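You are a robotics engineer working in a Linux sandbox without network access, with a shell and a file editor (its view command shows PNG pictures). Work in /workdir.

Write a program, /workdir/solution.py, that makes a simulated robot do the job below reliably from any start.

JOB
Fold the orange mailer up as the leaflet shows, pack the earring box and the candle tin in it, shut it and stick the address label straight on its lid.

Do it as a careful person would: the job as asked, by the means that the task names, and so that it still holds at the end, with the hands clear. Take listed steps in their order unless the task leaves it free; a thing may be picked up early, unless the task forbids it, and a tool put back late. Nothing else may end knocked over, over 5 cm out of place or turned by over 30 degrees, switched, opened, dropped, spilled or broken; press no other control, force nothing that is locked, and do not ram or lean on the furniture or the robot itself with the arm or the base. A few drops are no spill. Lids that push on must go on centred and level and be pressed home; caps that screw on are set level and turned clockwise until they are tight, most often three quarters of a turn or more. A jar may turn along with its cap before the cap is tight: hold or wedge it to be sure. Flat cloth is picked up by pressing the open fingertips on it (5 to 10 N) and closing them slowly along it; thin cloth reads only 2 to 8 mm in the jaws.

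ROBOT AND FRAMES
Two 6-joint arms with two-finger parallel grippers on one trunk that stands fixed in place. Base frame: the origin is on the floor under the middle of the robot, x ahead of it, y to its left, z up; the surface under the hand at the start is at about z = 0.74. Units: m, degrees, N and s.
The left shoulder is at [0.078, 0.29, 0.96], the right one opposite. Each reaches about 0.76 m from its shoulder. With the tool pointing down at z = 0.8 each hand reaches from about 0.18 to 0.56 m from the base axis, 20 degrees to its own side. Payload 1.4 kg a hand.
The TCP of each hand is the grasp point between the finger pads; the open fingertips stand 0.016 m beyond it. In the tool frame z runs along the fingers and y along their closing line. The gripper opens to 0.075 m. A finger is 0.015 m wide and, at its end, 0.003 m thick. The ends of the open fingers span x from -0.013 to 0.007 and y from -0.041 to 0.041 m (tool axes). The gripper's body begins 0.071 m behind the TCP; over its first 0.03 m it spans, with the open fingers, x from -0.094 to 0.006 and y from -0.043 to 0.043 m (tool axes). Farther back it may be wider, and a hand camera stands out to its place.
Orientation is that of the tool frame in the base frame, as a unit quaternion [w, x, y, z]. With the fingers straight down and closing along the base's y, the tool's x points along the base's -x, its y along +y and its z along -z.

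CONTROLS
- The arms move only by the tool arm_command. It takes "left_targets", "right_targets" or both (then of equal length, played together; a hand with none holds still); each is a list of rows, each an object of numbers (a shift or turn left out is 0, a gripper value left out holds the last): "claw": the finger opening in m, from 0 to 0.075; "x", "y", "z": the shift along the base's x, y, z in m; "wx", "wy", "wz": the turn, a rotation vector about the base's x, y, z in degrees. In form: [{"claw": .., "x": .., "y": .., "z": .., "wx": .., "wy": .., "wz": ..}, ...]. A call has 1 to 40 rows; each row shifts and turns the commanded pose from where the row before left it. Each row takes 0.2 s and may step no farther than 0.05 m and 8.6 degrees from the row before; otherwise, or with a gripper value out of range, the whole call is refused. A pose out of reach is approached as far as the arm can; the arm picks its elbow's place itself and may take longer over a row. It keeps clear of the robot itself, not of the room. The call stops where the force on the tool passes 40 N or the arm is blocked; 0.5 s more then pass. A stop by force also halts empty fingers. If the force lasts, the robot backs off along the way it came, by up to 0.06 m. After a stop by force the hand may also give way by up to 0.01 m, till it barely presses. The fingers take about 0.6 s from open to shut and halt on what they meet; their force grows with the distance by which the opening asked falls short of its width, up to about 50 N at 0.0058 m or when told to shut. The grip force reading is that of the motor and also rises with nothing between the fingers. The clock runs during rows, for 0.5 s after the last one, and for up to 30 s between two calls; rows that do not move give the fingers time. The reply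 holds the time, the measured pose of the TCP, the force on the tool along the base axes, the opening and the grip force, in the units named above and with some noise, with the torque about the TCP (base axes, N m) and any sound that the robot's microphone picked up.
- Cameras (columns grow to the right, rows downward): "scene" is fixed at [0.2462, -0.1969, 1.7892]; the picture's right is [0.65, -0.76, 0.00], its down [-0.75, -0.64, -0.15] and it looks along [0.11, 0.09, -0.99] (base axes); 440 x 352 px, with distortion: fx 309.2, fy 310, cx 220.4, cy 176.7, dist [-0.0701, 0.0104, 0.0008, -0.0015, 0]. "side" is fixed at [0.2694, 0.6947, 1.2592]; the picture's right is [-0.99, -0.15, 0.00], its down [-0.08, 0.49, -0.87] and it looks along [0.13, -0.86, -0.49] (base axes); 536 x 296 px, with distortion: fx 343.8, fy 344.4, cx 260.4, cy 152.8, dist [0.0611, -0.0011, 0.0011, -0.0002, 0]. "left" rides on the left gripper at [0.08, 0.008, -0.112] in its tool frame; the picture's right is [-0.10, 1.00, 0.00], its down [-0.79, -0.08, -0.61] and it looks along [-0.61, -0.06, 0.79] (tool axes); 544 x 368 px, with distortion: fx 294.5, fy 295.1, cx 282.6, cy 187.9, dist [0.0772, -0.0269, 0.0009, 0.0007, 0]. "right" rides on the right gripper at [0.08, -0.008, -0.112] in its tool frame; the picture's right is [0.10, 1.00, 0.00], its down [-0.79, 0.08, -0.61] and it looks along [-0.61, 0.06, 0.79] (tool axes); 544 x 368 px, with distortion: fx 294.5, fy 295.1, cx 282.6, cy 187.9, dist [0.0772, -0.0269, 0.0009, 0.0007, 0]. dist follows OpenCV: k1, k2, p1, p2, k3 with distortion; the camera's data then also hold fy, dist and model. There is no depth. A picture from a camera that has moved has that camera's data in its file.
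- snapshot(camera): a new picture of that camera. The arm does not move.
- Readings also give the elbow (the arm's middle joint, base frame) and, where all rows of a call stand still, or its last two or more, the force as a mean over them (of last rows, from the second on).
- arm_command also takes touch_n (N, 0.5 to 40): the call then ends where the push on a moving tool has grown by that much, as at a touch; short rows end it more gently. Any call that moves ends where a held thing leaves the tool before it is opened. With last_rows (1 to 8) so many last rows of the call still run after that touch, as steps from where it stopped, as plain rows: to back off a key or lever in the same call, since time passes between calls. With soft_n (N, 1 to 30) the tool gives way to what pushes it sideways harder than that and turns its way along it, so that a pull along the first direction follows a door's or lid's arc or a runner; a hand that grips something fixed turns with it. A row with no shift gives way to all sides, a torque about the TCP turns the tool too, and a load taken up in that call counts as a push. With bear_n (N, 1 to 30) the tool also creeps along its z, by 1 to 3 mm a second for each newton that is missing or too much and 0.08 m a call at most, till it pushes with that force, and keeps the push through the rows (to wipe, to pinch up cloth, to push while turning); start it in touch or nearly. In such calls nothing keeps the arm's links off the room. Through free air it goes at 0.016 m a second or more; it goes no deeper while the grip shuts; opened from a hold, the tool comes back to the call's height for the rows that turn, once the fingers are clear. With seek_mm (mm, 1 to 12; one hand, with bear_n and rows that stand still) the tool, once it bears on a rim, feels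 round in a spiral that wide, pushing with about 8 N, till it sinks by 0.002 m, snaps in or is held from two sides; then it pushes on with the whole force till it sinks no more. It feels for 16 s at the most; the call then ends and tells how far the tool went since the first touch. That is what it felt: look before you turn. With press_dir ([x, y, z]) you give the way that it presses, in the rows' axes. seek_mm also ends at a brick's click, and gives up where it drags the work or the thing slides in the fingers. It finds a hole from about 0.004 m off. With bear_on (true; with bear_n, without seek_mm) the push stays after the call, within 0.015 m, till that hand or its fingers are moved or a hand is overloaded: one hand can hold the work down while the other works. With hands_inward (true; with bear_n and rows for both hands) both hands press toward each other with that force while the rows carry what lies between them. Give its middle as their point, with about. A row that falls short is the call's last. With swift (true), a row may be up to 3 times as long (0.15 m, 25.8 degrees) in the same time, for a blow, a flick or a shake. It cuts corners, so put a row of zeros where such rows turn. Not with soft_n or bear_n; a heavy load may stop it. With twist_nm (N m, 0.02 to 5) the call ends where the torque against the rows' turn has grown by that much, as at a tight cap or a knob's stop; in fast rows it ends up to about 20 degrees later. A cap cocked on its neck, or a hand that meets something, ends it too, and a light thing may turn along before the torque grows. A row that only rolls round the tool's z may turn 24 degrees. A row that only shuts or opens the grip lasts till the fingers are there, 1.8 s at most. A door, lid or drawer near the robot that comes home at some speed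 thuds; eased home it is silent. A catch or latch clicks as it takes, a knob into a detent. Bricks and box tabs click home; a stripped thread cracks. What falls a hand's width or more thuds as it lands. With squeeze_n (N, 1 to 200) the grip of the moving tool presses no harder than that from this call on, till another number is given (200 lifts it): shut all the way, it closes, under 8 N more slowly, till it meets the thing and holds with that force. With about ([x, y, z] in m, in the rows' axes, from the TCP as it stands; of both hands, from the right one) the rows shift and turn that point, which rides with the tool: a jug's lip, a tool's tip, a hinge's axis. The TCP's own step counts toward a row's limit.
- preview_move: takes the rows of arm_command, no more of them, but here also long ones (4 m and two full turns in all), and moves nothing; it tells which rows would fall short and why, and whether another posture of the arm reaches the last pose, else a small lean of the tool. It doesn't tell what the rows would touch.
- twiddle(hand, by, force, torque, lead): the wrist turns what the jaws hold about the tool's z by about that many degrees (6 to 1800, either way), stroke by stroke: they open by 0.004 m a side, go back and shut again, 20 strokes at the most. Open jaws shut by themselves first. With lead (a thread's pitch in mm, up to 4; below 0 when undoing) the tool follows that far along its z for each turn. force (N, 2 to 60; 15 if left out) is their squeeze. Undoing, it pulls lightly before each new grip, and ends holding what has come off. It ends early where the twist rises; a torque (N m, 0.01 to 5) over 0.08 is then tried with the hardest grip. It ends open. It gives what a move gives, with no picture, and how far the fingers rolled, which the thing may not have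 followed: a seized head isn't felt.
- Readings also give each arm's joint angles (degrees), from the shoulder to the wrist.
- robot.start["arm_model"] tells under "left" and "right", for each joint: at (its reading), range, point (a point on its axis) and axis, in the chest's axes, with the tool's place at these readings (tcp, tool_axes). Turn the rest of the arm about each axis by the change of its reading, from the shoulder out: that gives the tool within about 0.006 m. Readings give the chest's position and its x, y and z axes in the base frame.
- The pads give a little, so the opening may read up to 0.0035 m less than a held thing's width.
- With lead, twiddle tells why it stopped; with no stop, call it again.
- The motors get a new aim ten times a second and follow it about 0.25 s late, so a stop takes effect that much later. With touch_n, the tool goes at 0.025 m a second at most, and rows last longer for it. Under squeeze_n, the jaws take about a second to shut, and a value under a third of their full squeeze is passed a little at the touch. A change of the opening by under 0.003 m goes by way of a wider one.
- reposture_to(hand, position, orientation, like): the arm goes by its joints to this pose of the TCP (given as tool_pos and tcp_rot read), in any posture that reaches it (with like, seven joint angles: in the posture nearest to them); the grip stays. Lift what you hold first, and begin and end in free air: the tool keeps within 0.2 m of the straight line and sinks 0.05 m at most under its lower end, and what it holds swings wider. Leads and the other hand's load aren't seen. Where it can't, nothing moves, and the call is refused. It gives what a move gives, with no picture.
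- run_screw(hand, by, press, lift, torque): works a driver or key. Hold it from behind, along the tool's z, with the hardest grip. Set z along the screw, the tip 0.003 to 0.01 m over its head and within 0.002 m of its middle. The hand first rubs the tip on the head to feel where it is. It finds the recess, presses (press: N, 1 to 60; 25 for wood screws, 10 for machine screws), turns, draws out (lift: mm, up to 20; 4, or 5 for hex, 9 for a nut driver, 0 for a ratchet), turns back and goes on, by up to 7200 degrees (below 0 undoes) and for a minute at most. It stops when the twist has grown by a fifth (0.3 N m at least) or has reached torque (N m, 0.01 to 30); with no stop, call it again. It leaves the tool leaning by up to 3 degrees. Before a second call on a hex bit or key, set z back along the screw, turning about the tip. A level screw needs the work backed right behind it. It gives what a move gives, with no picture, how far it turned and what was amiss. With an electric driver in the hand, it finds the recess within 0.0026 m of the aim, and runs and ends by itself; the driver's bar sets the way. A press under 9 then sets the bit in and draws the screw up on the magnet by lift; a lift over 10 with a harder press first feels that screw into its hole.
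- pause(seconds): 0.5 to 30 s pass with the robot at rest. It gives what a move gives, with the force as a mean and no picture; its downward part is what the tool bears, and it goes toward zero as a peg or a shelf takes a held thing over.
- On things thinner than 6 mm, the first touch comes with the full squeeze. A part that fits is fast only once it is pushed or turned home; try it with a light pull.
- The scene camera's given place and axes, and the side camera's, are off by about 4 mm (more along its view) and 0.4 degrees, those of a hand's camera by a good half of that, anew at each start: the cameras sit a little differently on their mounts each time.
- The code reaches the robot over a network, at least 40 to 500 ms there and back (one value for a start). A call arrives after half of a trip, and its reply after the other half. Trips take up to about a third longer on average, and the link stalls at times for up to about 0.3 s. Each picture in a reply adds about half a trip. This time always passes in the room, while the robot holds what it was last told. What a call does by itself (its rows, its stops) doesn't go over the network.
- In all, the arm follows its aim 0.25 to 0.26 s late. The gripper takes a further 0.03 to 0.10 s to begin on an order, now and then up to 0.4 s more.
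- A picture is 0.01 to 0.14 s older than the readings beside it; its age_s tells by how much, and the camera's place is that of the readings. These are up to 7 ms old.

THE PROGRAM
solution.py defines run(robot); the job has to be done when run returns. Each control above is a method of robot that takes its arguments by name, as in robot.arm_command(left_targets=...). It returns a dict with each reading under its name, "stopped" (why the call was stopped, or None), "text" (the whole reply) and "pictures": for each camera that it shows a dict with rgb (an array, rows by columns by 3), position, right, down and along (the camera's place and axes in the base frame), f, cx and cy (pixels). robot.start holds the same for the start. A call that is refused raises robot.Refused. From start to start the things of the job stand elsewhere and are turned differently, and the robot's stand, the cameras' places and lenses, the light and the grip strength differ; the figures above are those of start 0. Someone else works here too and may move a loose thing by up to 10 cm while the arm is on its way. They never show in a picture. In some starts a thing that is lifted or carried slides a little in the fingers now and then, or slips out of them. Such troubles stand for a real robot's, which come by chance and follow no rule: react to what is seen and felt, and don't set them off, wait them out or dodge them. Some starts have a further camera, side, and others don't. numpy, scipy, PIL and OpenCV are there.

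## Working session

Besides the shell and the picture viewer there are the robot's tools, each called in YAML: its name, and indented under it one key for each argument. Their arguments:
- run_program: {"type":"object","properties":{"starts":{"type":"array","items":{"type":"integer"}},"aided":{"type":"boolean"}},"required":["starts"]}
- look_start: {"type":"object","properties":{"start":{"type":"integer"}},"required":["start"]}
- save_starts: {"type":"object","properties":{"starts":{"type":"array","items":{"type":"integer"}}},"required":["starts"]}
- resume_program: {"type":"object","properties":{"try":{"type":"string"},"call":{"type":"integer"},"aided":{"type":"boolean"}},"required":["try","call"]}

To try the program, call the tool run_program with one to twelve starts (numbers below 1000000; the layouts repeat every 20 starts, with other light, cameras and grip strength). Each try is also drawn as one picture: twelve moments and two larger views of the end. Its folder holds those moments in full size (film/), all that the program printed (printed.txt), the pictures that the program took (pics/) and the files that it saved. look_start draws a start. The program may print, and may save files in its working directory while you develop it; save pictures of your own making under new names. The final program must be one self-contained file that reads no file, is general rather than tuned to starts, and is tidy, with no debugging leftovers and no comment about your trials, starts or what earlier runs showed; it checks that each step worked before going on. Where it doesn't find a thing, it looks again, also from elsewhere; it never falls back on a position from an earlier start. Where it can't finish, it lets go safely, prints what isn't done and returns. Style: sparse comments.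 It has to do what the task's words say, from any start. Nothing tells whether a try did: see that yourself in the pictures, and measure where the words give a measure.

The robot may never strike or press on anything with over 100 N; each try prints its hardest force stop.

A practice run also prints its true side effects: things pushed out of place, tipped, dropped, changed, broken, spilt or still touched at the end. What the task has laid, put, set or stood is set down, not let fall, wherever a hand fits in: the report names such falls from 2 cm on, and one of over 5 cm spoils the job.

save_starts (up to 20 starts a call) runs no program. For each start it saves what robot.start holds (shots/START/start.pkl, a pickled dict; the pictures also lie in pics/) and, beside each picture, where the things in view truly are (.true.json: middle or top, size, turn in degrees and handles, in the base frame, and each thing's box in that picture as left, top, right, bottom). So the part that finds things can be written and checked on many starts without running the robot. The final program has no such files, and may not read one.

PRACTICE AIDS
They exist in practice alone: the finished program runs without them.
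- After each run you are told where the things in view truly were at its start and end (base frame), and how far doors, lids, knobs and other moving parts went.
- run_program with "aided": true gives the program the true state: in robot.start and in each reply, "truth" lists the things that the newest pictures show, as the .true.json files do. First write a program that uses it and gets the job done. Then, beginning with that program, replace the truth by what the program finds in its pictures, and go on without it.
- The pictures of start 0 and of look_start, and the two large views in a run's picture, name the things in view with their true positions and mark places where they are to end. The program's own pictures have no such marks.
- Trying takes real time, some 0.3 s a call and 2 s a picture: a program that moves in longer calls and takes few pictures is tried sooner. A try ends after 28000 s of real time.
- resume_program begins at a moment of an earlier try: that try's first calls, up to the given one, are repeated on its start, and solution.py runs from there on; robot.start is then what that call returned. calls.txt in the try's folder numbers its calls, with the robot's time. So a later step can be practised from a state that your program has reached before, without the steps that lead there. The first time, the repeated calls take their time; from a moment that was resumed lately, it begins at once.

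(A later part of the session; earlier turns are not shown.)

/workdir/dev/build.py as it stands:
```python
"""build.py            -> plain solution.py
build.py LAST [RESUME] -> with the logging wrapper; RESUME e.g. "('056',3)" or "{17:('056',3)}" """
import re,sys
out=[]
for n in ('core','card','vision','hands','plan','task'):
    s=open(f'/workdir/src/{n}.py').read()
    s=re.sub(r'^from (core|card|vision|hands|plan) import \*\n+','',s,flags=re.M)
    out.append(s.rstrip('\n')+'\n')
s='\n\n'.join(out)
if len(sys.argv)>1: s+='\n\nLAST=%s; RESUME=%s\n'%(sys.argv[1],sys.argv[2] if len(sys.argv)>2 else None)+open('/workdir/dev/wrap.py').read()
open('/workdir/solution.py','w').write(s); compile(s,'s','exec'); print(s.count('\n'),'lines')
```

```bash
cd /workdir; python dev/build.py 19; cat dev/ov.sh; cat dev/wrap.py
```

```text
2290 lines
for d in runs/$1_start*; do echo "## $d $(grep -c SHOVE $d/log.txt) shoves"; awk '/^==/{c=$2} /TROUBLE|JUMP|GAVE|END|Traceback|Error|  ! /{ if ($0!~/left the tool/ || $0~/click/) print c":"$0}' $d/log.txt | sed 's/stopped in row.*left the tool.*one//; s/ (the readings.*//; s/approached as far as the arm can//; s/None //' | cut -c1-130; grep -h "^label" $d/printed.txt; done
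import pickle,glob,os,time,traceback,sys
np.set_printoptions(suppress=True,precision=0,linewidth=220)
TRUE={'front wall':'front','back wall':'back','lid':'lid','tuck flap':'flap',**{a+' '+b:c+d for a,d in(('right','+'),('left','-')) for b,c in(('front ear','front ear'),('back ear','back ear'),('outer wall','outer'),('wall top','top'),('inner wall','inner'),('lid wing','wing'))}}
SHORT={n:{'front':'F','back':'B','lid':'L','flap':'T'}.get(n) or ''.join(w[0] for w in n.split())[:2].replace('fe','f').replace('be','b')+n[-1] for n in NAMES[1:]}
LOG=open('log.txt','w')
def log(*a): print(*a,file=LOG,flush=True)
def iv(v): return '('+' '.join('%.0f'%x for x in v)+')'
class Dev(Job):
    n=0; was={}; truth={}; t=0; seen=[]
    def call(s,control,**a):
        r=Job.call(s,control,**a); s.n+=1; s.t=r.get('t',s.t)
        if 'truth' in r: s.truth={t['name']:t for t in r['truth']}
        notes=[l for l in r['text'].split('\n') if not l.startswith(('t:','left_','right_','chest','truth','stops so far','stopped')) and 'joints allow' not in l and l.strip()]
        if control!='snapshot' and (r['stopped'] or notes): log('  !',s.n,r['stopped'],*[x[:150] for x in notes])
        if control!='snapshot': s.reply=r
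        now={k:np.array(t['centre'][:2])*1000 for k,t in s.truth.items() if k in('orange mailer',BOX,TIN)}
        for k,p in now.items():
            if k in s.was and norm(p-s.was[k])>25 and not s.grips and not any(a.load or a.push.any() for a in s.arms.values()): log('  JUMP',s.n,k,iv(p-s.was[k]))
        s.was={**s.was,**now}
        return r
    def angles(s): return {v:s.truth['orange mailer '+k]['now'] for k,v in TRUE.items() if 'orange mailer '+k in s.truth}
    def true_pose(s):
        m=s.truth.get('orange mailer'); b=s.truth.get('orange mailer back wall')
        if not m: return None
        if m['tilt']>4 and b and b['centre'][2]<0.746 and (l:=s.truth.get('orange mailer lid')):
            d=np.subtract(l['centre'],b['centre'])[:2]; yaw=heading(d)-90
            return np.r_[np.array(b['centre'][:2])*1000-80.4*d/norm(d),yaw]
        return np.r_[np.array(m['centre'][:2])*1000,m['yaw']]
    shown={}
    def real(s,full=True):
        p=s.true_pose(); e=pose_of(s.state); m=s.truth.get('orange mailer')
        o='' if p is None else iv(np.r_[((p-e)*[1,1,0]@rz(e[2]))[:2],wrap(p[2]-e[2])])+(' t%d'%m['tilt'] if m['tilt']>2 else '')
        return o+' '+' '.join('%s%.0f'%(SHORT[n],a) for n,a in s.angles().items() if abs(a-s.shown.get(n,0))>(1.2 if n[:3] in('top','inn','bac') else 2.5) or full and abs(a)>2.5)
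    def play_ways(s,paths,**k):
        try: Job.play_ways(s,paths,**k)
        finally:
            R,t=place(pose_of(s.state)); o=[]
            for h,w in paths.items():
                a=s.arms[h]; w=w[-1]; er=unturn(a.forward(a.q)[1]@w.R.T)@R; o.append('%s%s e%s F%s o%.1f'%(h[0],iv((w.tip-t)@R),iv((a.tip(w.finger)-w.tip)@R)+('r'+iv(er))*bool(norm(er)>1.5),iv(np.array(s.reply[h+'_wrist_force'])@R),a.opening))
            log('   ',s.n,*o,'|',s.real(False)); s.shown={**s.shown,**{n:a for n,a in s.angles().items() if abs(a-s.shown.get(n,0))>(1.2 if n[:3] in('top','inn','bac') else 2.5)}}
    def view(s,camera,slack=None):
        v=Job.view(s,camera,slack); s.pile={**getattr(s,'pile',{}),**s.truth}
        c=copy.copy(v); c.__dict__={k:x for k,x in v.__dict__.items() if k in('p','R','slack')}; s.seen=s.seen[-3:]+[(s.n,camera,c.__dict__,[a.body(claw=a.opening) for a in s.arms.values()])]
        return v
    def look(s,*hands,**k):
        if s.tape is not None: return
        guess=s.state; s.pile={}; t0=time.process_time()
        try: Job.look(s,*hands,**k)
        finally:
            s.truth=s.pile; A=s.angles(); p=s.true_pose()
            pickle.dump((s.seen[-1-len(hands):],guess,k,s.state,A,p,s.s),open('look%03d.pkl'%s.n,'wb'))
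            log('  LOOK',s.n,*[h[0] for h in hands],iv(pose_of(s.state)),'ob'*s.state['on_back'],' '.join('%s%.0f'%(SHORT[n],s.state[n]) for n in NAMES[1:] if abs(s.state[n])>2.5),'| true',s.real(),'| cpu %.1f'%(time.process_time()-t0))
    def seek(s,name,views=()):
        Job.seek(s,name,views); t=s.truth.get(name); log('  SEEK',s.n,name,iv(s.things[name]),t and iv([*np.array(t['centre'])*1000-TABLE,t['yaw'],t['tilt']]))
    def arrange(s,stages,plans):
        Job.arrange(s,stages,plans); log('  AT',s.n,iv(pose_of(s.state)),'s',s.s,'leeway %.0f'%s.leeway(s.rehearse(s.s,*stages)[0],pose_of(s.state)))
    def shove(s,path): log('  SHOVE',s.n,iv(path[0]),iv(path[-1])); Job.shove(s,path)
    def recover(s,trouble): log('  TROUBLE',s.n,trouble); Job.recover(s,trouble)
def run(robot):
    job=Dev(robot); first=0; start=int(re.search(r'start(\d+)',os.getcwd()).group(1))
    if RESUME:
        tr,first=RESUME[start] if isinstance(RESUME,dict) else RESUME
        class U(pickle.Unpickler):
            def find_class(s,m,n): return globals()[n] if n in('Arm','Room') else super().find_class(m,n)
        d=pickle.load(open(f'/workdir/runs/{tr}_start{start}/job{first:02d}.pkl','rb'))
        for h,a in d.pop('arms').items(): job.arms[h].__dict__.update(a)
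        room=d.pop('room'); job.room=Room.__new__(Room); job.room.__dict__.update(room); job.__dict__.update(d)
    try:
        for k,(name,chore) in enumerate(job.chores()):
            if k<first: continue
            if k:
                d={a:b for a,b in job.__dict__.items() if a not in('robot','text','seen')}; d['arms']={h:a.__dict__ for h,a in job.arms.items()}; d['room']=job.room.__dict__
                pickle.dump(d,open('job%02d.pkl'%k,'wb'))
            if k>LAST: break
            log('==',k,name,'call',job.n,'t %.0f cpu %.0f'%(job.t,time.process_time())); chore()
            if not k: log('  room',job.room.front,job.room.right)
        log('END',job.n,job.t); print('reached the end')
    except Trouble as trouble:
        job.recover(trouble); log('GAVE UP',name); print('gave up at',name)
    except Exception: traceback.print_exc(file=LOG); LOG.flush(); print('CRASH at',name)
```

run_program:
  starts: [34,36,20,21,22,24,25,26]
  aided: true

```text
start 34: the program ran to its end; ended at 1105 s after 694 calls; force stops 0; side effects: order label is still touched; picture: runs/074_start34/film.png
truly, at the start (base frame, m): orange mailer middle [0.407, 0.051, 0.741], turned -81.0 degrees; earring box middle [0.326, 0.33, 0.748], turned -99.0 degrees; orange mailer inside top [0.411, 0.051, 0.743], turned -81.0 degrees; candle tin middle [0.434, 0.349, 0.748], turned 16.0 degrees; address label middle [0.583, -0.211, 0.815], turned -74.0 degrees; orange mailer right front ear middle [0.346, -0.063, 0.741], turned to -0.0 degrees (shut 90.0, open 0.0); orange mailer left inner wall middle [0.379, 0.225, 0.741], turned to -0.0 degrees (shut 90.0, open 0.0); orange mailer left wall top middle [0.384, 0.194, 0.741], turned to -0.0 degrees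 (shut 90.0, open 0.0); orange mailer left outer wall middle [0.389, 0.162, 0.741], turned to -0.0 degrees (shut 90.0, open 0.0); orange mailer left front ear middle [0.313, 0.139, 0.741], turned to -0.0 degrees (shut 90.0, open 0.0); orange mailer right outer wall middle [0.426, -0.06, 0.741], turned to -0.0 degrees (shut 90.0, open 0.0); orange mailer right wall top middle [0.431, -0.092, 0.741], turned to -0.0 degrees (shut 90.0, open 0.0); orange mailer right inner wall middle [0.436, -0.123, 0.741], turned to -0.0 degrees (shut 90.0, open 0.0); orange mailer front wall middle [0.328, 0.038, 0.741], turned to 0.0 degrees (shut 90.0, open 0.0); orange mailer left back ear middle [0.469, 0.165, 0.741], turned to 0.0 degrees (shut 90.0, open 0.0); orange mailer right back ear middle [0.502, -0.037, 0.741], turned to 0.0 degrees (shut 90.0, open 0.0)
truly, at the end (base frame, m): orange mailer middle [0.412, 0.022, 0.741], turned -70.0 degrees; earring box middle [0.419, -0.007, 0.751], turned -159.0 degrees; orange mailer inside top [0.415, 0.023, 0.743], turned -70.0 degrees; candle tin middle [0.395, 0.05, 0.751], turned 24.0 degrees; address label middle [0.362, -0.014, 0.861], turned 73.0 degrees; orange mailer right wall top middle [0.439, -0.053, 0.799], turned to 93.1 degrees (shut 90.0, open 0.0); orange mailer right front ear middle [0.412, -0.064, 0.77], turned to 89.4 degrees (shut 90.0, open 0.0); orange mailer right lid wing middle [0.435, -0.042, 0.78], turned to 100.1 degrees (shut 90.0, open 0.0); orange mailer lid middle [0.412, 0.022, 0.8], turned to 87.8 degrees (shut 90.0, open 0.0); orange mailer right inner wall middle [0.438, -0.05, 0.771], turned to 86.2 degrees (shut 90.0, open 0.0); orange mailer right outer wall middle [0.441, -0.057, 0.771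], turned to 89.5 degrees (shut 90.0, open 0.0); orange mailer tuck flap middle [0.366, 0.005, 0.776], turned to 91.7 degrees (shut 90.0, open 0.0); orange mailer left wall top middle [0.384, 0.097, 0.799], turned to 93.2 degrees (shut 90.0, open 0.0); orange mailer front wall middle [0.363, 0.004, 0.77], turned to 88.9 degrees (shut 90.0, open 0.0); orange mailer right back ear middle [0.466, -0.044, 0.769], turned to 89.5 degrees (shut 90.0, open 0.0); orange mailer left lid wing middle [0.387, 0.088, 0.779], turned to 94.2 degrees (shut 90.0, open 0.0)
truly, parts that move: orange mailer right front ear turns from 90 (shut) to 0 (open) degrees: -0 at the start, -0 to 163.1 on the way, 89.4 at the end; orange mailer left inner wall turns from 90 (shut) to 0 (open) degrees: -0 at the start, -0 to 109.3 on the way, 86 at the end; orange mailer left wall top turns from 90 (shut) to 0 (open) degrees: -0 at the start, -0 to 98.6 on the way, 93.2 at the end; orange mailer left outer wall turns from 90 (shut) to 0 (open) degrees: -0 at the start, -0.2 to 90.5 on the way, 89.5 at the end; orange mailer left front ear turns from 90 (shut) to 0 (open) degrees: -0 at the start, -0 to 162.5 on the way, 89.4 at the end; orange mailer right outer wall turns from 90 (shut) to 0 (open) degrees: -0 at the start, -0.2 to 90.5 on the way, 89.5 at the end; orange mailer right wall top turns from 90 (shut) to 0 (open) degrees: -0 at the start, -0.2 to 94.3 on the way, 93.1 at the end; orange mailer right inner wall turns from 90 (shut) to 0 (open) degrees: -0 at the start, -0 to 109.3 on the way, 86.2 at the end
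gap left 6.5 7.75 [-301.   -0.  162.]
near [-0.  0.  0. -2.] 0.7488717
held [-7. -8.  8.] -0.034585476
the label is not in the fingers
label [  9. -15.   0.] 1.0500000000000114 0.15486811
near [ 2. -1.  1.  0.] 0.107530184
the label is not in front of the fingers
label [12.  1.  0.] 1.9499999999999886 0.001755509
the address label is nowhere to be seen
label [12. -2.  0.] -1.8000000000000114 0.030972552
the address label is nowhere to be seen
label [17.  2.  0.] -11.550000000000011 0.032007296
the right hand cannot reach [ 594. -174.  110.]
label [15. -5.  0.] -11.550000000000011 0.26435804
the address label is nowhere to be seen
label [21. -2.  0.] 0.0 0.033815444
label [ 5. -1.  0.] 2.25 0.03370569
the label is not seen lying straight on the lid
gave up at the address label

start 36: the program ran to its end; ended at 349 s after 254 calls; force stops 0; side effects: none; picture: runs/074_start36/film.png
truly, at the start (base frame, m): orange mailer middle [0.362, 0.062, 0.741], turned 117.0 degrees; earring box middle [0.428, 0.333, 0.748], turned -140.0 degrees; orange mailer inside top [0.358, 0.06, 0.743], turned 117.0 degrees; candle tin middle [0.497, 0.241, 0.748], turned -52.0 degrees; address label middle [0.298, -0.234, 0.815], turned -129.0 degrees; orange mailer left lid wing middle [0.261, -0.093, 0.741], turned to 0.0 degrees (shut 90.0, open 0.0); orange mailer lid middle [0.219, -0.01, 0.741], turned to -0.0 degrees (shut 90.0, open 0.0); orange mailer left back ear middle [0.337, -0.065, 0.741], turned to 0.0 degrees (shut 90.0, open 0.0); orange mailer back wall middle [0.29, 0.026, 0.741], turned to -0.0 degrees (shut 90.0, open 0.0); orange mailer tuck flap middle [0.152, -0.044, 0.741], turned to -0.0 degrees (shut 90.0, open 0.0); orange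 mailer left outer wall middle [0.413, -0.039, 0.741], turned to -0.0 degrees (shut 90.0, open 0.0); orange mailer right lid wing middle [0.177, 0.073, 0.741], turned to 0.0 degrees (shut 90.0, open 0.0); orange mailer left wall top middle [0.427, -0.067, 0.741], turned to -0.0 degrees (shut 90.0, open 0.0); chimney middle [0.309, 0.505, 0.76], turned -90.0 degrees; orange mailer right back ear middle [0.245, 0.118, 0.741], turned to 0.0 degrees (shut 90.0, open 0.0); chimney middle [0.309, 0.555, 0.76], turned -90.0 degrees
truly, at the end (base frame, m): orange mailer middle [0.376, 0.028, 0.792], turned 20.0 degrees; earring box middle [0.428, 0.333, 0.748], turned -140.0 degrees; orange mailer inside top [0.375, 0.03, 0.789], turned 20.0 degrees; candle tin middle [0.515, 0.437, 0.748], turned -35.0 degrees; address label middle [0.298, -0.234, 0.815], turned -129.0 degrees; orange mailer front wall middle [0.38, 0.016, 0.872], turned to 1.3 degrees (shut 90.0, open 0.0); orange mailer left front ear middle [0.284, -0.018, 0.87], turned to 0.1 degrees (shut 90.0, open 0.0); orange mailer right front ear middle [0.476, 0.051, 0.871], turned to 0.1 degrees (shut 90.0, open 0.0); orange mailer left outer wall middle [0.27, -0.01, 0.792], turned to -0.4 degrees (shut 90.0, open 0.0); orange mailer lid middle [0.336, 0.138, 0.742], turned to 0.3 degrees (shut 90.0, open 0.0); orange mailer back wall middle [0.363, 0.064, 0.742], turned to 80.0 degrees (shut 90.0, open 0.0); orange mailer right outer wall middle [0.482, 0.066, 0.792], turned to -1.0 degrees (shut 90.0, open 0.0); orange mailer left lid wing middle [0.248, 0.107, 0.742], turned to -0.0 degrees (shut 90.0, open 0.0); orange mailer left wall top middle [0.24, -0.021, 0.792], turned to -0.7 degrees (shut 90.0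, open 0.0); orange mailer left back ear middle [0.267, 0.028, 0.742], turned to 0.0 degrees (shut 90.0, open 0.0); orange mailer right lid wing middle [0.423, 0.17, 0.742], turned to 0.1 degrees (shut 90.0, open 0.0)
truly, parts that move: orange mailer left lid wing turns from 90 (shut) to 0 (open) degrees: 0 at the start, 0 to 0.6 on the way, -0 at the end; orange mailer lid turns from 90 (shut) to 0 (open) degrees: -0 at the start, -0 to 13.9 on the way, 0.3 at the end; orange mailer left back ear turns from 90 (shut) to 0 (open) degrees: 0 at the start, -2.6 to 0.3 on the way, 0 at the end; orange mailer back wall turns from 90 (shut) to 0 (open) degrees: -0 at the start, -0 to 139.3 on the way, 80 at the end; orange mailer tuck flap turns from 90 (shut) to 0 (open) degrees: -0 at the start, -0.1 to 1.4 on the way, 0.1 at the end; orange mailer left outer wall turns from 90 (shut) to 0 (open) degrees: -0 at the start, -6 to 0.8 on the way, -0.4 at the end; orange mailer right lid wing turns from 90 (shut) to 0 (open) degrees: 0 at the start, 0 to 0.2 on the way, 0.1 at the end; orange mailer left wall top turns from 90 (shut) to 0 (open) degrees: -0 at the start, -0.8 to 0.1 on the way, -0.7 at the end
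a move was stopped: out of reach
a move was stopped: out of reach
a move was stopped: out of reach
a move was stopped: out of reach
the mailer has not taken the fold
gave up at the front wall

start 20: the program ran to its end; ended at 1189 s after 614 calls; force stops 0; side effects: none; picture: runs/074_start20/film.png
truly, at the start (base frame, m): orange mailer middle [0.478, -0.007, 0.741], turned -167.0 degrees; earring box middle [0.396, 0.225, 0.748], turned 75.0 degrees; orange mailer inside top [0.479, -0.011, 0.743], turned -167.0 degrees; candle tin middle [0.5, 0.194, 0.748], turned -84.0 degrees; address label middle [0.456, -0.447, 0.815], turned -67.0 degrees; orange mailer right lid wing middle [0.425, -0.184, 0.741], turned to 0.0 degrees (shut 90.0, open 0.0); orange mailer right front ear middle [0.36, 0.046, 0.741], turned to -0.0 degrees (shut 90.0, open 0.0); orange mailer right back ear middle [0.397, -0.108, 0.741], turned to 0.0 degrees (shut 90.0, open 0.0); orange mailer right inner wall middle [0.307, -0.048, 0.742], turned to 0.0 degrees (shut 90.0, open 0.0); orange mailer right wall top middle [0.337, -0.041, 0.742], turned to 0.0 degrees (shut 90.0, open 0.0); orange mailer front wall middle [0.46, 0.071, 0.741], turned to 0.0 degrees (shut 90.0, open 0.0); orange mailer right outer wall middle [0.369, -0.033, 0.742], turned to 0.0 degrees (shut 90.0, open 0.0); orange mailer lid middle [0.516, -0.162, 0.741], turned to -0.0 degrees (shut 90.0, open 0.0); orange mailer back wall middle [0.497, -0.086, 0.741], turned to -0.0 degrees (shut 90.0, open 0.0); orange mailer tuck flap middle [0.533, -0.235, 0.741], turned to 0.0 degrees (shut 90.0, open 0.0); orange mailer left front ear middle [0.559, 0.094, 0.741], turned to -0.0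 degrees (shut 90.0, open 0.0)
truly, at the end (base frame, m): orange mailer middle [0.393, 0.011, 0.741], turned -51.0 degrees; earring box middle [0.413, -0.012, 0.751], turned -142.0 degrees; orange mailer inside top [0.396, 0.014, 0.743], turned -51.0 degrees; candle tin middle [0.371, 0.033, 0.751], turned -83.0 degrees; address label middle [0.41, 0.005, 0.799], turned -50.0 degrees; orange mailer left wall top middle [0.343, 0.074, 0.799], turned to 93.3 degrees (shut 90.0, open 0.0); orange mailer left outer wall middle [0.341, 0.076, 0.771], turned to 89.5 degrees (shut 90.0, open 0.0); orange mailer left front ear middle [0.32, 0.055, 0.77], turned to 89.4 degrees (shut 90.0, open 0.0); orange mailer left inner wall middle [0.345, 0.071, 0.771], turned to 86.0 degrees (shut 90.0, open 0.0); orange mailer left lid wing middle [0.35, 0.067, 0.776], turned to 94.5 degrees (shut 90.0, open 0.0); orange mailer left back ear middle [0.365, 0.092, 0.769], turned to 89.5 degrees (shut 90.0, open 0.0); chimney middle [0.359, 0.405, 0.76], turned -90.0 degrees; orange mailer front wall middle [0.353, -0.021, 0.77], turned to 88.8 degrees (shut 90.0, open 0.0); orange mailer tuck flap middle [0.355, -0.019, 0.769], turned to 88.2 degrees (shut 90.0, open 0.0); orange mailer lid middle [0.393, 0.012, 0.797], turned to 91.3 degrees (shut 90.0, open 0.0); chimney middle [0.359, 0.455, 0.76], turned -90.0 degrees
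truly, parts that move: orange mailer right lid wing turns from 90 (shut) to 0 (open) degrees: 0 at the start, 0 to 172 on the way, 103 at the end; orange mailer right front ear turns from 90 (shut) to 0 (open) degrees: -0 at the start, -0 to 162.1 on the way, 89.4 at the end; orange mailer right back ear turns from 90 (shut) to 0 (open) degrees: 0 at the start, -0.8 to 157.2 on the way, 89.5 at the end; orange mailer right inner wall turns from 90 (shut) to 0 (open) degrees: 0 at the start, 0 to 109.4 on the way, 86.4 at the end; orange mailer right wall top turns from 90 (shut) to 0 (open) degrees: 0 at the start, 0 to 94.3 on the way, 92.8 at the end; orange mailer front wall turns from 90 (shut) to 0 (open) degrees: 0 at the start, -0.2 to 106 on the way, 88.8 at the end; orange mailer right outer wall turns from 90 (shut) to 0 (open) degrees: 0 at the start, -0.3 to 90.5 on the way, 89.5 at the end; orange mailer lid turns from 90 (shut) to 0 (open) degrees: -0 at the start, -7.1 to 93 on the way, 91.3 at the end
gap left 7.25 7.25 [-272.   42.  173.]
near [ 1.  0. -0. -1.] 0.84305686
held [1. 4. 1.] 0.83224845
label [14.  9.  0.] -1.5 0.97516215
gap left 7.25 7.25 [-271.   38.  177.]
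reached the end

start 21: the program ran to its end; ended at 1051 s after 621 calls; force stops 0; side effects: none; picture: runs/074_start21/film.png
truly, at the start (base frame, m): orange mailer middle [0.514, 0.015, 0.741], turned 38.0 degrees; earring box middle [0.491, 0.44, 0.748], turned -172.0 degrees; orange mailer inside top [0.512, 0.019, 0.743], turned 38.0 degrees; candle tin middle [0.51, 0.315, 0.748], turned 132.0 degrees; address label middle [0.574, -0.256, 0.815], turned -78.0 degrees; orange mailer tuck flap middle [0.371, 0.201, 0.741], turned to -0.0 degrees (shut 90.0, open 0.0); orange mailer lid middle [0.417, 0.142, 0.741], turned to -0.0 degrees (shut 90.0, open 0.0); orange mailer left inner wall middle [0.375, -0.092, 0.741], turned to -0.0 degrees (shut 90.0, open 0.0); orange mailer left lid wing middle [0.343, 0.085, 0.741], turned to 0.0 degrees (shut 90.0, open 0.0); orange mailer left wall top middle [0.4, -0.073, 0.741], turned to -0.0 degrees (shut 90.0, open 0.0); orange mailer left back ear middle [0.385, 0.016, 0.741], turned to 0.0 degrees (shut 90.0, open 0.0); orange mailer left outer wall middle [0.425, -0.053, 0.741], turned to -0.0 degrees (shut 90.0, open 0.0); orange mailer right lid wing middle [0.491, 0.199, 0.741], turned to 0.0 degrees (shut 90.0, open 0.0); orange mailer back wall middle [0.465, 0.079, 0.741], turned to -0.0 degrees (shut 90.0, open 0.0); orange mailer left front ear middle [0.482, -0.11, 0.741], turned to -0.0 degrees (shut 90.0, open 0.0); orange mailer right back ear middle [0.547, 0.141, 0.741], turned to 0.0 degrees (shut 90.0, open 0.0)
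truly, at the end (base frame, m): orange mailer middle [0.457, 0.061, 0.741], turned -78.0 degrees; earring box middle [0.461, 0.027, 0.751], turned -167.0 degrees; orange mailer inside top [0.461, 0.062, 0.743], turned -78.0 degrees; candle tin middle [0.447, 0.083, 0.751], turned 149.0 degrees; address label middle [0.466, 0.05, 0.799], turned -79.0 degrees; orange mailer left front ear middle [0.41, 0.133, 0.771], turned to 89.4 degrees (shut 90.0, open 0.0); orange mailer left wall top middle [0.441, 0.139, 0.799], turned to 93.1 degrees (shut 90.0, open 0.0); orange mailer left outer wall middle [0.44, 0.143, 0.771], turned to 89.5 degrees (shut 90.0, open 0.0); orange mailer left inner wall middle [0.442, 0.136, 0.771], turned to 86.2 degrees (shut 90.0, open 0.0); orange mailer left lid wing middle [0.444, 0.129, 0.776], turned to 96.3 degrees (shut 90.0, open 0.0); orange mailer front wall middle [0.404, 0.05, 0.77], turned to 84.6 degrees (shut 90.0, open 0.0); orange mailer tuck flap middle [0.409, 0.051, 0.769], turned to 88.1 degrees (shut 90.0, open 0.0); orange mailer left back ear middle [0.469, 0.145, 0.769], turned to 89.5 degrees (shut 90.0, open 0.0); orange mailer lid middle [0.457, 0.061, 0.797], turned to 91.3 degrees (shut 90.0, open 0.0); orange mailer right front ear middle [0.442, -0.024, 0.771], turned to 89.5 degrees (shut 90.0, open 0.0); orange mailer right wall top middle [0.473, -0.018, 0.799], turned to 93.3 degrees (shut 90.0, open 0.0)
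truly, parts that move: orange mailer tuck flap turns from 90 (shut) to 0 (open) degrees: -0 at the start, -0.1 to 121 on the way, 88.1 at the end; orange mailer lid turns from 90 (shut) to 0 (open) degrees: -0 at the start, -8.5 to 94.9 on the way, 91.3 at the end; orange mailer left inner wall turns from 90 (shut) to 0 (open) degrees: -0 at the start, -0 to 109.3 on the way, 86.2 at the end; orange mailer left lid wing turns from 90 (shut) to 0 (open) degrees: 0 at the start, -1.4 to 161.1 on the way, 96.3 at the end; orange mailer left wall top turns from 90 (shut) to 0 (open) degrees: -0 at the start, -0 to 98.2 on the way, 93.1 at the end; orange mailer left back ear turns from 90 (shut) to 0 (open) degrees: 0 at the start, -1.1 to 156.6 on the way, 89.5 at the end; orange mailer left outer wall turns from 90 (shut) to 0 (open) degrees: -0 at the start, -0.2 to 90.5 on the way, 89.5 at the end; orange mailer right lid wing turns from 90 (shut) to 0 (open) degrees: 0 at the start, 0 to 172 on the way, 103 at the end
gap left 7.25 9.25 [-278.   -5.  170.]
near [ 0.  3.  0. -2.] 0.7126389
label [11.  6.  0.] -1.8000000000000114 0.9695041
gap left 7.25 8.75 [-278.   -3.  170.]
reached the end

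start 22: the program ran to its end; ended at 1237 s after 761 calls; force stops 0; side effects: order label is still touched; picture: runs/074_start22/film.png
truly, at the start (base frame, m): orange mailer middle [0.384, 0.085, 0.741], turned -102.0 degrees; earring box middle [0.327, 0.313, 0.748], turned -176.0 degrees; orange mailer inside top [0.388, 0.084, 0.743], turned -102.0 degrees; candle tin middle [0.391, 0.391, 0.748], turned 168.0 degrees; address label middle [0.556, -0.298, 0.815], turned -92.0 degrees; orange mailer right inner wall middle [0.347, -0.088, 0.741], turned to -0.0 degrees (shut 90.0, open 0.0); orange mailer right wall top middle [0.353, -0.057, 0.741], turned to -0.0 degrees (shut 90.0, open 0.0); orange mailer left front ear middle [0.329, 0.201, 0.741], turned to -0.0 degrees (shut 90.0, open 0.0); orange mailer right outer wall middle [0.36, -0.025, 0.741], turned to -0.0 degrees (shut 90.0, open 0.0); orange mailer right front ear middle [0.285, 0.001, 0.741], turned to -0.0 degrees (shut 90.0, open 0.0); orange mailer left wall top middle [0.415, 0.226, 0.741], turned to -0.0 degrees (shut 90.0, open 0.0); orange mailer left outer wall middle [0.408, 0.195, 0.741], turned to -0.0 degrees (shut 90.0, open 0.0); orange mailer left inner wall middle [0.422, 0.257, 0.741], turned to -0.0 degrees (shut 90.0, open 0.0); orange mailer right back ear middle [0.44, -0.032, 0.741], turned to 0.0 degrees (shut 90.0, open 0.0); orange mailer front wall middle [0.306, 0.102, 0.741], turned to 0.0 degrees (shut 90.0, open 0.0); orange mailer left back ear middle [0.483, 0.168, 0.741], turned to 0.0 degrees (shut 90.0, open 0.0)
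truly, at the end (base frame, m): orange mailer middle [0.39, 0.02, 0.741], turned -59.0 degrees; earring box middle [0.398, -0.01, 0.751], turned -150.0 degrees; orange mailer inside top [0.393, 0.022, 0.743], turned -59.0 degrees; candle tin middle [0.369, 0.044, 0.751], turned -178.0 degrees; address label middle [0.374, -0.059, 0.903], turned 134.0 degrees; orange mailer left wall top middle [0.349, 0.089, 0.799], turned to 92.7 degrees (shut 90.0, open 0.0); orange mailer left lid wing middle [0.354, 0.082, 0.776], turned to 91.7 degrees (shut 90.0, open 0.0); orange mailer left outer wall middle [0.347, 0.092, 0.771], turned to 89.5 degrees (shut 90.0, open 0.0); orange mailer left inner wall middle [0.351, 0.086, 0.771], turned to 86.6 degrees (shut 90.0, open 0.0); orange mailer left front ear middle [0.324, 0.074, 0.769], turned to 89.4 degrees (shut 90.0, open 0.0); orange mailer left back ear middle [0.373, 0.104, 0.769], turned to 89.5 degrees (shut 90.0, open 0.0); orange mailer lid middle [0.39, 0.02, 0.797], turned to 91.6 degrees (shut 90.0, open 0.0); orange mailer tuck flap middle [0.348, -0.005, 0.769], turned to 87.9 degrees (shut 90.0, open 0.0); orange mailer front wall middle [0.345, -0.006, 0.77], turned to 89.2 degrees (shut 90.0, open 0.0); orange mailer back wall middle [0.433, 0.046, 0.771], turned to 91.0 degrees (shut 90.0, open 0.0); orange mailer right wall top middle [0.431, -0.049, 0.799], turned to 92.6 degrees (shut 90.0, open 0.0)
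truly, parts that move: orange mailer right inner wall turns from 90 (shut) to 0 (open) degrees: -0 at the start, -0 to 109 on the way, 86.7 at the end; orange mailer right wall top turns from 90 (shut) to 0 (open) degrees: -0 at the start, -0 to 94.3 on the way, 92.6 at the end; orange mailer left front ear turns from 90 (shut) to 0 (open) degrees: -0 at the start, -0 to 161 on the way, 89.4 at the end; orange mailer right outer wall turns from 90 (shut) to 0 (open) degrees: -0 at the start, -0.3 to 90.5 on the way, 89.5 at the end; orange mailer right front ear turns from 90 (shut) to 0 (open) degrees: -0 at the start, -0 to 162 on the way, 89.4 at the end; orange mailer left wall top turns from 90 (shut) to 0 (open) degrees: -0 at the start, -0 to 98.3 on the way, 92.7 at the end; orange mailer left outer wall turns from 90 (shut) to 0 (open) degrees: -0 at the start, -0.3 to 90.5 on the way, 89.5 at the end; orange mailer left inner wall turns from 90 (shut) to 0 (open) degrees: -0 at the start, -0 to 108.8 on the way, 86.6 at the end
gap left 7.25 7.0 [-325.    2.  186.]
near [ 2.  1. -1. -2.] 0.7137248
held [-2.  4.  2.] 0.80454004
the mailer does not look as it should
label [17.  5.  0.] -0.30000000000001137 0.010764905
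the right hand cannot reach [772.   9. 110.]
label [ 2. 13.  0.] -0.8999999999999773 0.05746473
the right hand cannot reach [770.  10. 110.]
label [ 3. 14.  0.] 0.9000000000000057 0.058604963
the right hand cannot reach [772.  10. 110.]
label [9. 9. 0.] -5.550000000000011 0.056407746
the right hand cannot reach [768.  12. 110.]
label [9. 9. 0.] 1.0500000000000114 0.054499388
the right hand cannot reach [770.  12. 110.]
label [9. 8. 0.] 1.8000000000000114 0.049760945
label [9. 9. 0.] 0.0 0.054528326
the label is not seen lying straight on the lid
gave up at the address label

start 24: the program ran to its end; ended at 1028 s after 590 calls; force stops 0; side effects: none; picture: runs/074_start24/film.png
truly, at the start (base frame, m): orange mailer middle [0.487, -0.067, 0.741], turned -65.0 degrees; earring box middle [0.509, 0.159, 0.748], turned -143.0 degrees; orange mailer inside top [0.491, -0.065, 0.743], turned -65.0 degrees; candle tin middle [0.5, 0.27, 0.748], turned -48.0 degrees; address label middle [0.563, -0.369, 0.815], turned -68.0 degrees; orange mailer right front ear middle [0.46, -0.193, 0.741], turned to -0.0 degrees (shut 90.0, open 0.0); orange mailer front wall middle [0.415, -0.101, 0.741], turned to 0.0 degrees (shut 90.0, open 0.0); orange mailer left front ear middle [0.372, -0.008, 0.741], turned to -0.0 degrees (shut 90.0, open 0.0); orange mailer right outer wall middle [0.535, -0.168, 0.741], turned to -0.0 degrees (shut 90.0, open 0.0); orange mailer right wall top middle [0.549, -0.198, 0.741], turned to -0.0 degrees (shut 90.0, open 0.0); orange mailer right inner wall middle [0.563, -0.226, 0.741], turned to -0.0 degrees (shut 90.0, open 0.0); orange mailer left inner wall middle [0.412, 0.093, 0.741], turned to -0.0 degrees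 (shut 90.0, open 0.0); orange mailer left wall top middle [0.425, 0.064, 0.741], turned to -0.0 degrees (shut 90.0, open 0.0); orange mailer left outer wall middle [0.439, 0.035, 0.741], turned to -0.0 degrees (shut 90.0, open 0.0); orange mailer right back ear middle [0.602, -0.125, 0.741], turned to 0.0 degrees (shut 90.0, open 0.0); orange mailer back wall middle [0.56, -0.032, 0.741], turned to -0.0 degrees (shut 90.0, open 0.0)
truly, at the end (base frame, m): orange mailer middle [0.527, 0.042, 0.741], turned -74.0 degrees; earring box middle [0.523, 0.013, 0.751], turned -163.0 degrees; orange mailer inside top [0.531, 0.043, 0.743], turned -74.0 degrees; candle tin middle [0.504, 0.073, 0.751], turned -113.0 degrees; address label middle [0.563, -0.369, 0.815], turned -68.0 degrees; orange mailer left lid wing middle [0.51, 0.11, 0.826], turned to 93.4 degrees (shut 90.0, open 0.0); orange mailer tuck flap middle [0.494, 0.032, 0.866], turned to 78.1 degrees (shut 90.0, open 0.0); orange mailer left wall top middle [0.505, 0.119, 0.799], turned to 93.7 degrees (shut 90.0, open 0.0); orange mailer lid middle [0.545, 0.047, 0.839], turned to 37.1 degrees (shut 90.0, open 0.0); orange mailer right lid wing middle [0.548, -0.022, 0.826], turned to 103.0 degrees (shut 90.0, open 0.0); orange mailer left front ear middle [0.477, 0.111, 0.769], turned to 89.4 degrees (shut 90.0, open 0.0); orange mailer left outer wall middle [0.504, 0.122, 0.771], turned to 89.5 degrees (shut 90.0, open 0.0); orange mailer left inner wall middle [0.506, 0.115, 0.771], turned to 85.6 degrees (shut 90.0, open 0.0); orange mailer right wall top middle [0.548, -0.036, 0.799], turned to 93.5 degrees (shut 90.0, open 0.0); orange mailer left back ear middle [0.532, 0.126, 0.769], turned to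 89.5 degrees (shut 90.0, open 0.0); orange mailer right front ear middle [0.52, -0.043, 0.769], turned to 89.4 degrees (shut 90.0, open 0.0)
truly, parts that move: orange mailer right front ear turns from 90 (shut) to 0 (open) degrees: -0 at the start, -0 to 161.1 on the way, 89.4 at the end; orange mailer front wall turns from 90 (shut) to 0 (open) degrees: 0 at the start, 0 to 105.8 on the way, 89.7 at the end; orange mailer left front ear turns from 90 (shut) to 0 (open) degrees: -0 at the start, -0 to 160.4 on the way, 89.4 at the end; orange mailer right outer wall turns from 90 (shut) to 0 (open) degrees: -0 at the start, -0.2 to 90.5 on the way, 89.5 at the end; orange mailer right wall top turns from 90 (shut) to 0 (open) degrees: -0 at the start, -0.1 to 94.3 on the way, 93.5 at the end; orange mailer right inner wall turns from 90 (shut) to 0 (open) degrees: -0 at the start, -0 to 109.2 on the way, 85.8 at the end; orange mailer left inner wall turns from 90 (shut) to 0 (open) degrees: -0 at the start, -0 to 109.1 on the way, 85.6 at the end; orange mailer left wall top turns from 90 (shut) to 0 (open) degrees: -0 at the start, -0 to 98.3 on the way, 93.7 at the end
the mailer has been moved
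the mailer has been moved
no free way for the left hand
no free way for the left hand
no free way for the left hand
the mailer has not taken the fold
gave up at shutting the lid

start 25: the program ran to its end; ended at 508 s after 256 calls; force stops 0; side effects: none; picture: runs/074_start25/film.png
truly, at the start (base frame, m): orange mailer middle [0.326, -0.079, 0.741], turned -56.0 degrees; earring box middle [0.432, 0.186, 0.748], turned 62.0 degrees; orange mailer inside top [0.329, -0.076, 0.743], turned -56.0 degrees; candle tin middle [0.411, 0.35, 0.748], turned 77.0 degrees; address label middle [0.332, -0.368, 0.815], turned -114.0 degrees; orange mailer left back ear middle [0.334, 0.051, 0.741], turned to 0.0 degrees (shut 90.0, open 0.0); orange mailer left lid wing middle [0.406, 0.088, 0.741], turned to 0.0 degrees (shut 90.0, open 0.0); orange mailer left wall top middle [0.244, 0.041, 0.741], turned to -0.0 degrees (shut 90.0, open 0.0); orange mailer left inner wall middle [0.227, 0.067, 0.741], turned to -0.0 degrees (shut 90.0, open 0.0); orange mailer left outer wall middle [0.263, 0.014, 0.741], turned to -0.0 degrees (shut 90.0, open 0.0); orange mailer back wall middle [0.393, -0.033, 0.741], turned to -0.0 degrees (shut 90.0, open 0.0); orange mailer lid middle [0.458, 0.011, 0.741], turned to -0.0 degrees (shut 90.0, open 0.0); orange mailer left front ear middle [0.203, -0.038, 0.741], turned to -0.0 degrees (shut 90.0, open 0.0); orange mailer front wall middle [0.26, -0.124, 0.741], turned to 0.0 degrees (shut 90.0, open 0.0); orange mailer right front ear middle [0.318, -0.208, 0.741], turned to -0.0 degrees (shut 90.0, open 0.0); orange mailer right outer wall middle [0.389, -0.172, 0.741], turned to -0.0 degrees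 (shut 90.0, open 0.0)
truly, at the end (base frame, m): orange mailer middle [0.426, 0.009, 0.741], turned -97.0 degrees; earring box middle [0.542, 0.365, 0.748], turned 7.0 degrees; orange mailer inside top [0.43, 0.009, 0.743], turned -97.0 degrees; candle tin middle [0.595, 0.238, 0.748], turned 10.0 degrees; address label middle [0.332, -0.368, 0.815], turned -114.0 degrees; orange mailer left front ear middle [0.373, 0.118, 0.766], turned to 0.0 degrees (shut 90.0, open 0.0); orange mailer right lid wing middle [0.506, -0.094, 0.842], turned to 0.2 degrees (shut 90.0, open 0.0); orange mailer right front ear middle [0.371, -0.062, 0.776], turned to 96.8 degrees (shut 90.0, open 0.0); orange mailer front wall middle [0.361, 0.017, 0.766], turned to 60.6 degrees (shut 90.0, open 0.0); orange mailer right back ear middle [0.459, -0.073, 0.776], turned to 96.4 degrees (shut 90.0, open 0.0); orange mailer left lid wing middle [0.528, 0.091, 0.842], turned to 0.4 degrees (shut 90.0, open 0.0); orange mailer right wall top middle [0.409, -0.135, 0.742], turned to -0.0 degrees (shut 90.0, open 0.0); orange mailer right outer wall middle [0.412, -0.103, 0.742], turned to 0.0 degrees (shut 90.0, open 0.0); orange mailer left outer wall middle [0.439, 0.121, 0.742], turned to 0.3 degrees (shut 90.0, open 0.0); orange mailer right inner wall middle [0.405, -0.166, 0.742], turned to -0.0 degrees (shut 90.0, open 0.0); orange mailer left wall top middle [0.443, 0.153, 0.742], turned to -0.0 degrees (shut 90.0, open 0.0)
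truly, parts that move: orange mailer left back ear turns from 90 (shut) to 0 (open) degrees: 0 at the start, -0.8 to 0.2 on the way, 0 at the end; orange mailer left lid wing turns from 90 (shut) to 0 (open) degrees: 0 at the start, 0 to 0.4 on the way, 0.4 at the end; orange mailer left wall top turns from 90 (shut) to 0 (open) degrees: -0 at the start, -0 to -0 on the way, -0 at the end; orange mailer left inner wall turns from 90 (shut) to 0 (open) degrees: -0 at the start, -0 to -0 on the way, -0 at the end; orange mailer left outer wall turns from 90 (shut) to 0 (open) degrees: -0 at the start, -0.3 to 0.5 on the way, 0.3 at the end; orange mailer back wall turns from 90 (shut) to 0 (open) degrees: -0 at the start, -0 to 138.1 on the way, 66.1 at the end; orange mailer lid turns from 90 (shut) to 0 (open) degrees: -0 at the start, -0 to 16.9 on the way, 4.5 at the end; orange mailer left front ear turns from 90 (shut) to 0 (open) degrees: -0 at the start, -0 to -0 on the way, 0 at the end
the mailer has not taken the fold
gave up at the right ears

start 26: the program ran to its end; ended at 1201 s after 602 calls; force stops 0; side effects: none; picture: runs/074_start26/film.png
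truly, at the start (base frame, m): orange mailer middle [0.348, 0.02, 0.741], turned -101.0 degrees; earring box middle [0.346, 0.303, 0.748], turned 72.0 degrees; orange mailer inside top [0.351, 0.02, 0.743], turned -101.0 degrees; candle tin middle [0.46, 0.278, 0.748], turned 61.0 degrees; address label middle [0.534, -0.235, 0.815], turned -52.0 degrees; orange mailer right front ear middle [0.251, -0.066, 0.741], turned to -0.0 degrees (shut 90.0, open 0.0); orange mailer left inner wall middle [0.38, 0.194, 0.741], turned to -0.0 degrees (shut 90.0, open 0.0); orange mailer left wall top middle [0.374, 0.163, 0.741], turned to -0.0 degrees (shut 90.0, open 0.0); orange mailer right outer wall middle [0.327, -0.09, 0.741], turned to -0.0 degrees (shut 90.0, open 0.0); orange mailer front wall middle [0.269, 0.035, 0.741], turned to 0.0 degrees (shut 90.0, open 0.0); orange mailer left outer wall middle [0.368, 0.131, 0.741], turned to -0.0 degrees (shut 90.0, open 0.0); orange mailer left front ear middle [0.289, 0.135, 0.741], turned to -0.0 degrees (shut 90.0, open 0.0); orange mailer right wall top middle [0.321, -0.122, 0.741], turned to -0.0 degrees (shut 90.0, open 0.0); orange mailer right inner wall middle [0.315, -0.153, 0.741], turned to -0.0 degrees (shut 90.0, open 0.0); orange mailer right back ear middle [0.406, -0.095, 0.741], turned to 0.0 degrees (shut 90.0, open 0.0); orange mailer left back ear middle [0.444, 0.106, 0.741], turned to 0.0 degrees (shut 90.0, open 0.0)
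truly, at the end (base frame, m): orange mailer middle [0.447, 0.038, 0.741], turned -64.0 degrees; earring box middle [0.447, -0.005, 0.751], turned 31.0 degrees; orange mailer inside top [0.45, 0.039, 0.743], turned -64.0 degrees; candle tin middle [0.412, 0.06, 0.751], turned 97.0 degrees; address label middle [0.534, -0.235, 0.815], turned -52.0 degrees; orange mailer tuck flap middle [0.396, 0.013, 0.861], turned to 22.9 degrees (shut 90.0, open 0.0); orange mailer left lid wing middle [0.413, 0.1, 0.811], turned to 92.1 degrees (shut 90.0, open 0.0); orange mailer left wall top middle [0.412, 0.11, 0.799], turned to 93.5 degrees (shut 90.0, open 0.0); orange mailer lid middle [0.455, 0.041, 0.828], turned to 54.2 degrees (shut 90.0, open 0.0); orange mailer left front ear middle [0.385, 0.097, 0.77], turned to 89.4 degrees (shut 90.0, open 0.0); orange mailer left outer wall middle [0.411, 0.113, 0.771], turned to 89.5 degrees (shut 90.0, open 0.0); orange mailer right lid wing middle [0.473, -0.025, 0.811], turned to 102.2 degrees (shut 90.0, open 0.0); orange mailer left inner wall middle [0.414, 0.106, 0.771], turned to 85.8 degrees (shut 90.0, open 0.0); orange mailer left back ear middle [0.438, 0.122, 0.769], turned to 89.5 degrees (shut 90.0, open 0.0); orange mailer right wall top middle [0.482, -0.035, 0.799], turned to 92.7 degrees (shut 90.0, open 0.0); orange mailer right front ear middle [0.454, -0.048, 0.77], turned to 89.4 degrees (shut 90.0, open 0.0)
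truly, parts that move: orange mailer right front ear turns from 90 (shut) to 0 (open) degrees: -0 at the start, -0 to 159.8 on the way, 89.4 at the end; orange mailer left inner wall turns from 90 (shut) to 0 (open) degrees: -0 at the start, -0 to 92.8 on the way, 85.8 at the end; orange mailer left wall top turns from 90 (shut) to 0 (open) degrees: -0 at the start, -0.1 to 98.3 on the way, 93.5 at the end; orange mailer right outer wall turns from 90 (shut) to 0 (open) degrees: -0 at the start, -0.3 to 90.6 on the way, 89.5 at the end; orange mailer front wall turns from 90 (shut) to 0 (open) degrees: 0 at the start, 0 to 105.8 on the way, 87.9 at the end; orange mailer left outer wall turns from 90 (shut) to 0 (open) degrees: -0 at the start, -0.5 to 90.4 on the way, 89.5 at the end; orange mailer left front ear turns from 90 (shut) to 0 (open) degrees: -0 at the start, -0 to 161.6 on the way, 89.4 at the end; orange mailer right wall top turns from 90 (shut) to 0 (open) degrees: -0 at the start, -0 to 94.3 on the way, 92.7 at the end
the mailer has not taken the fold
gave up at shutting the lid
```

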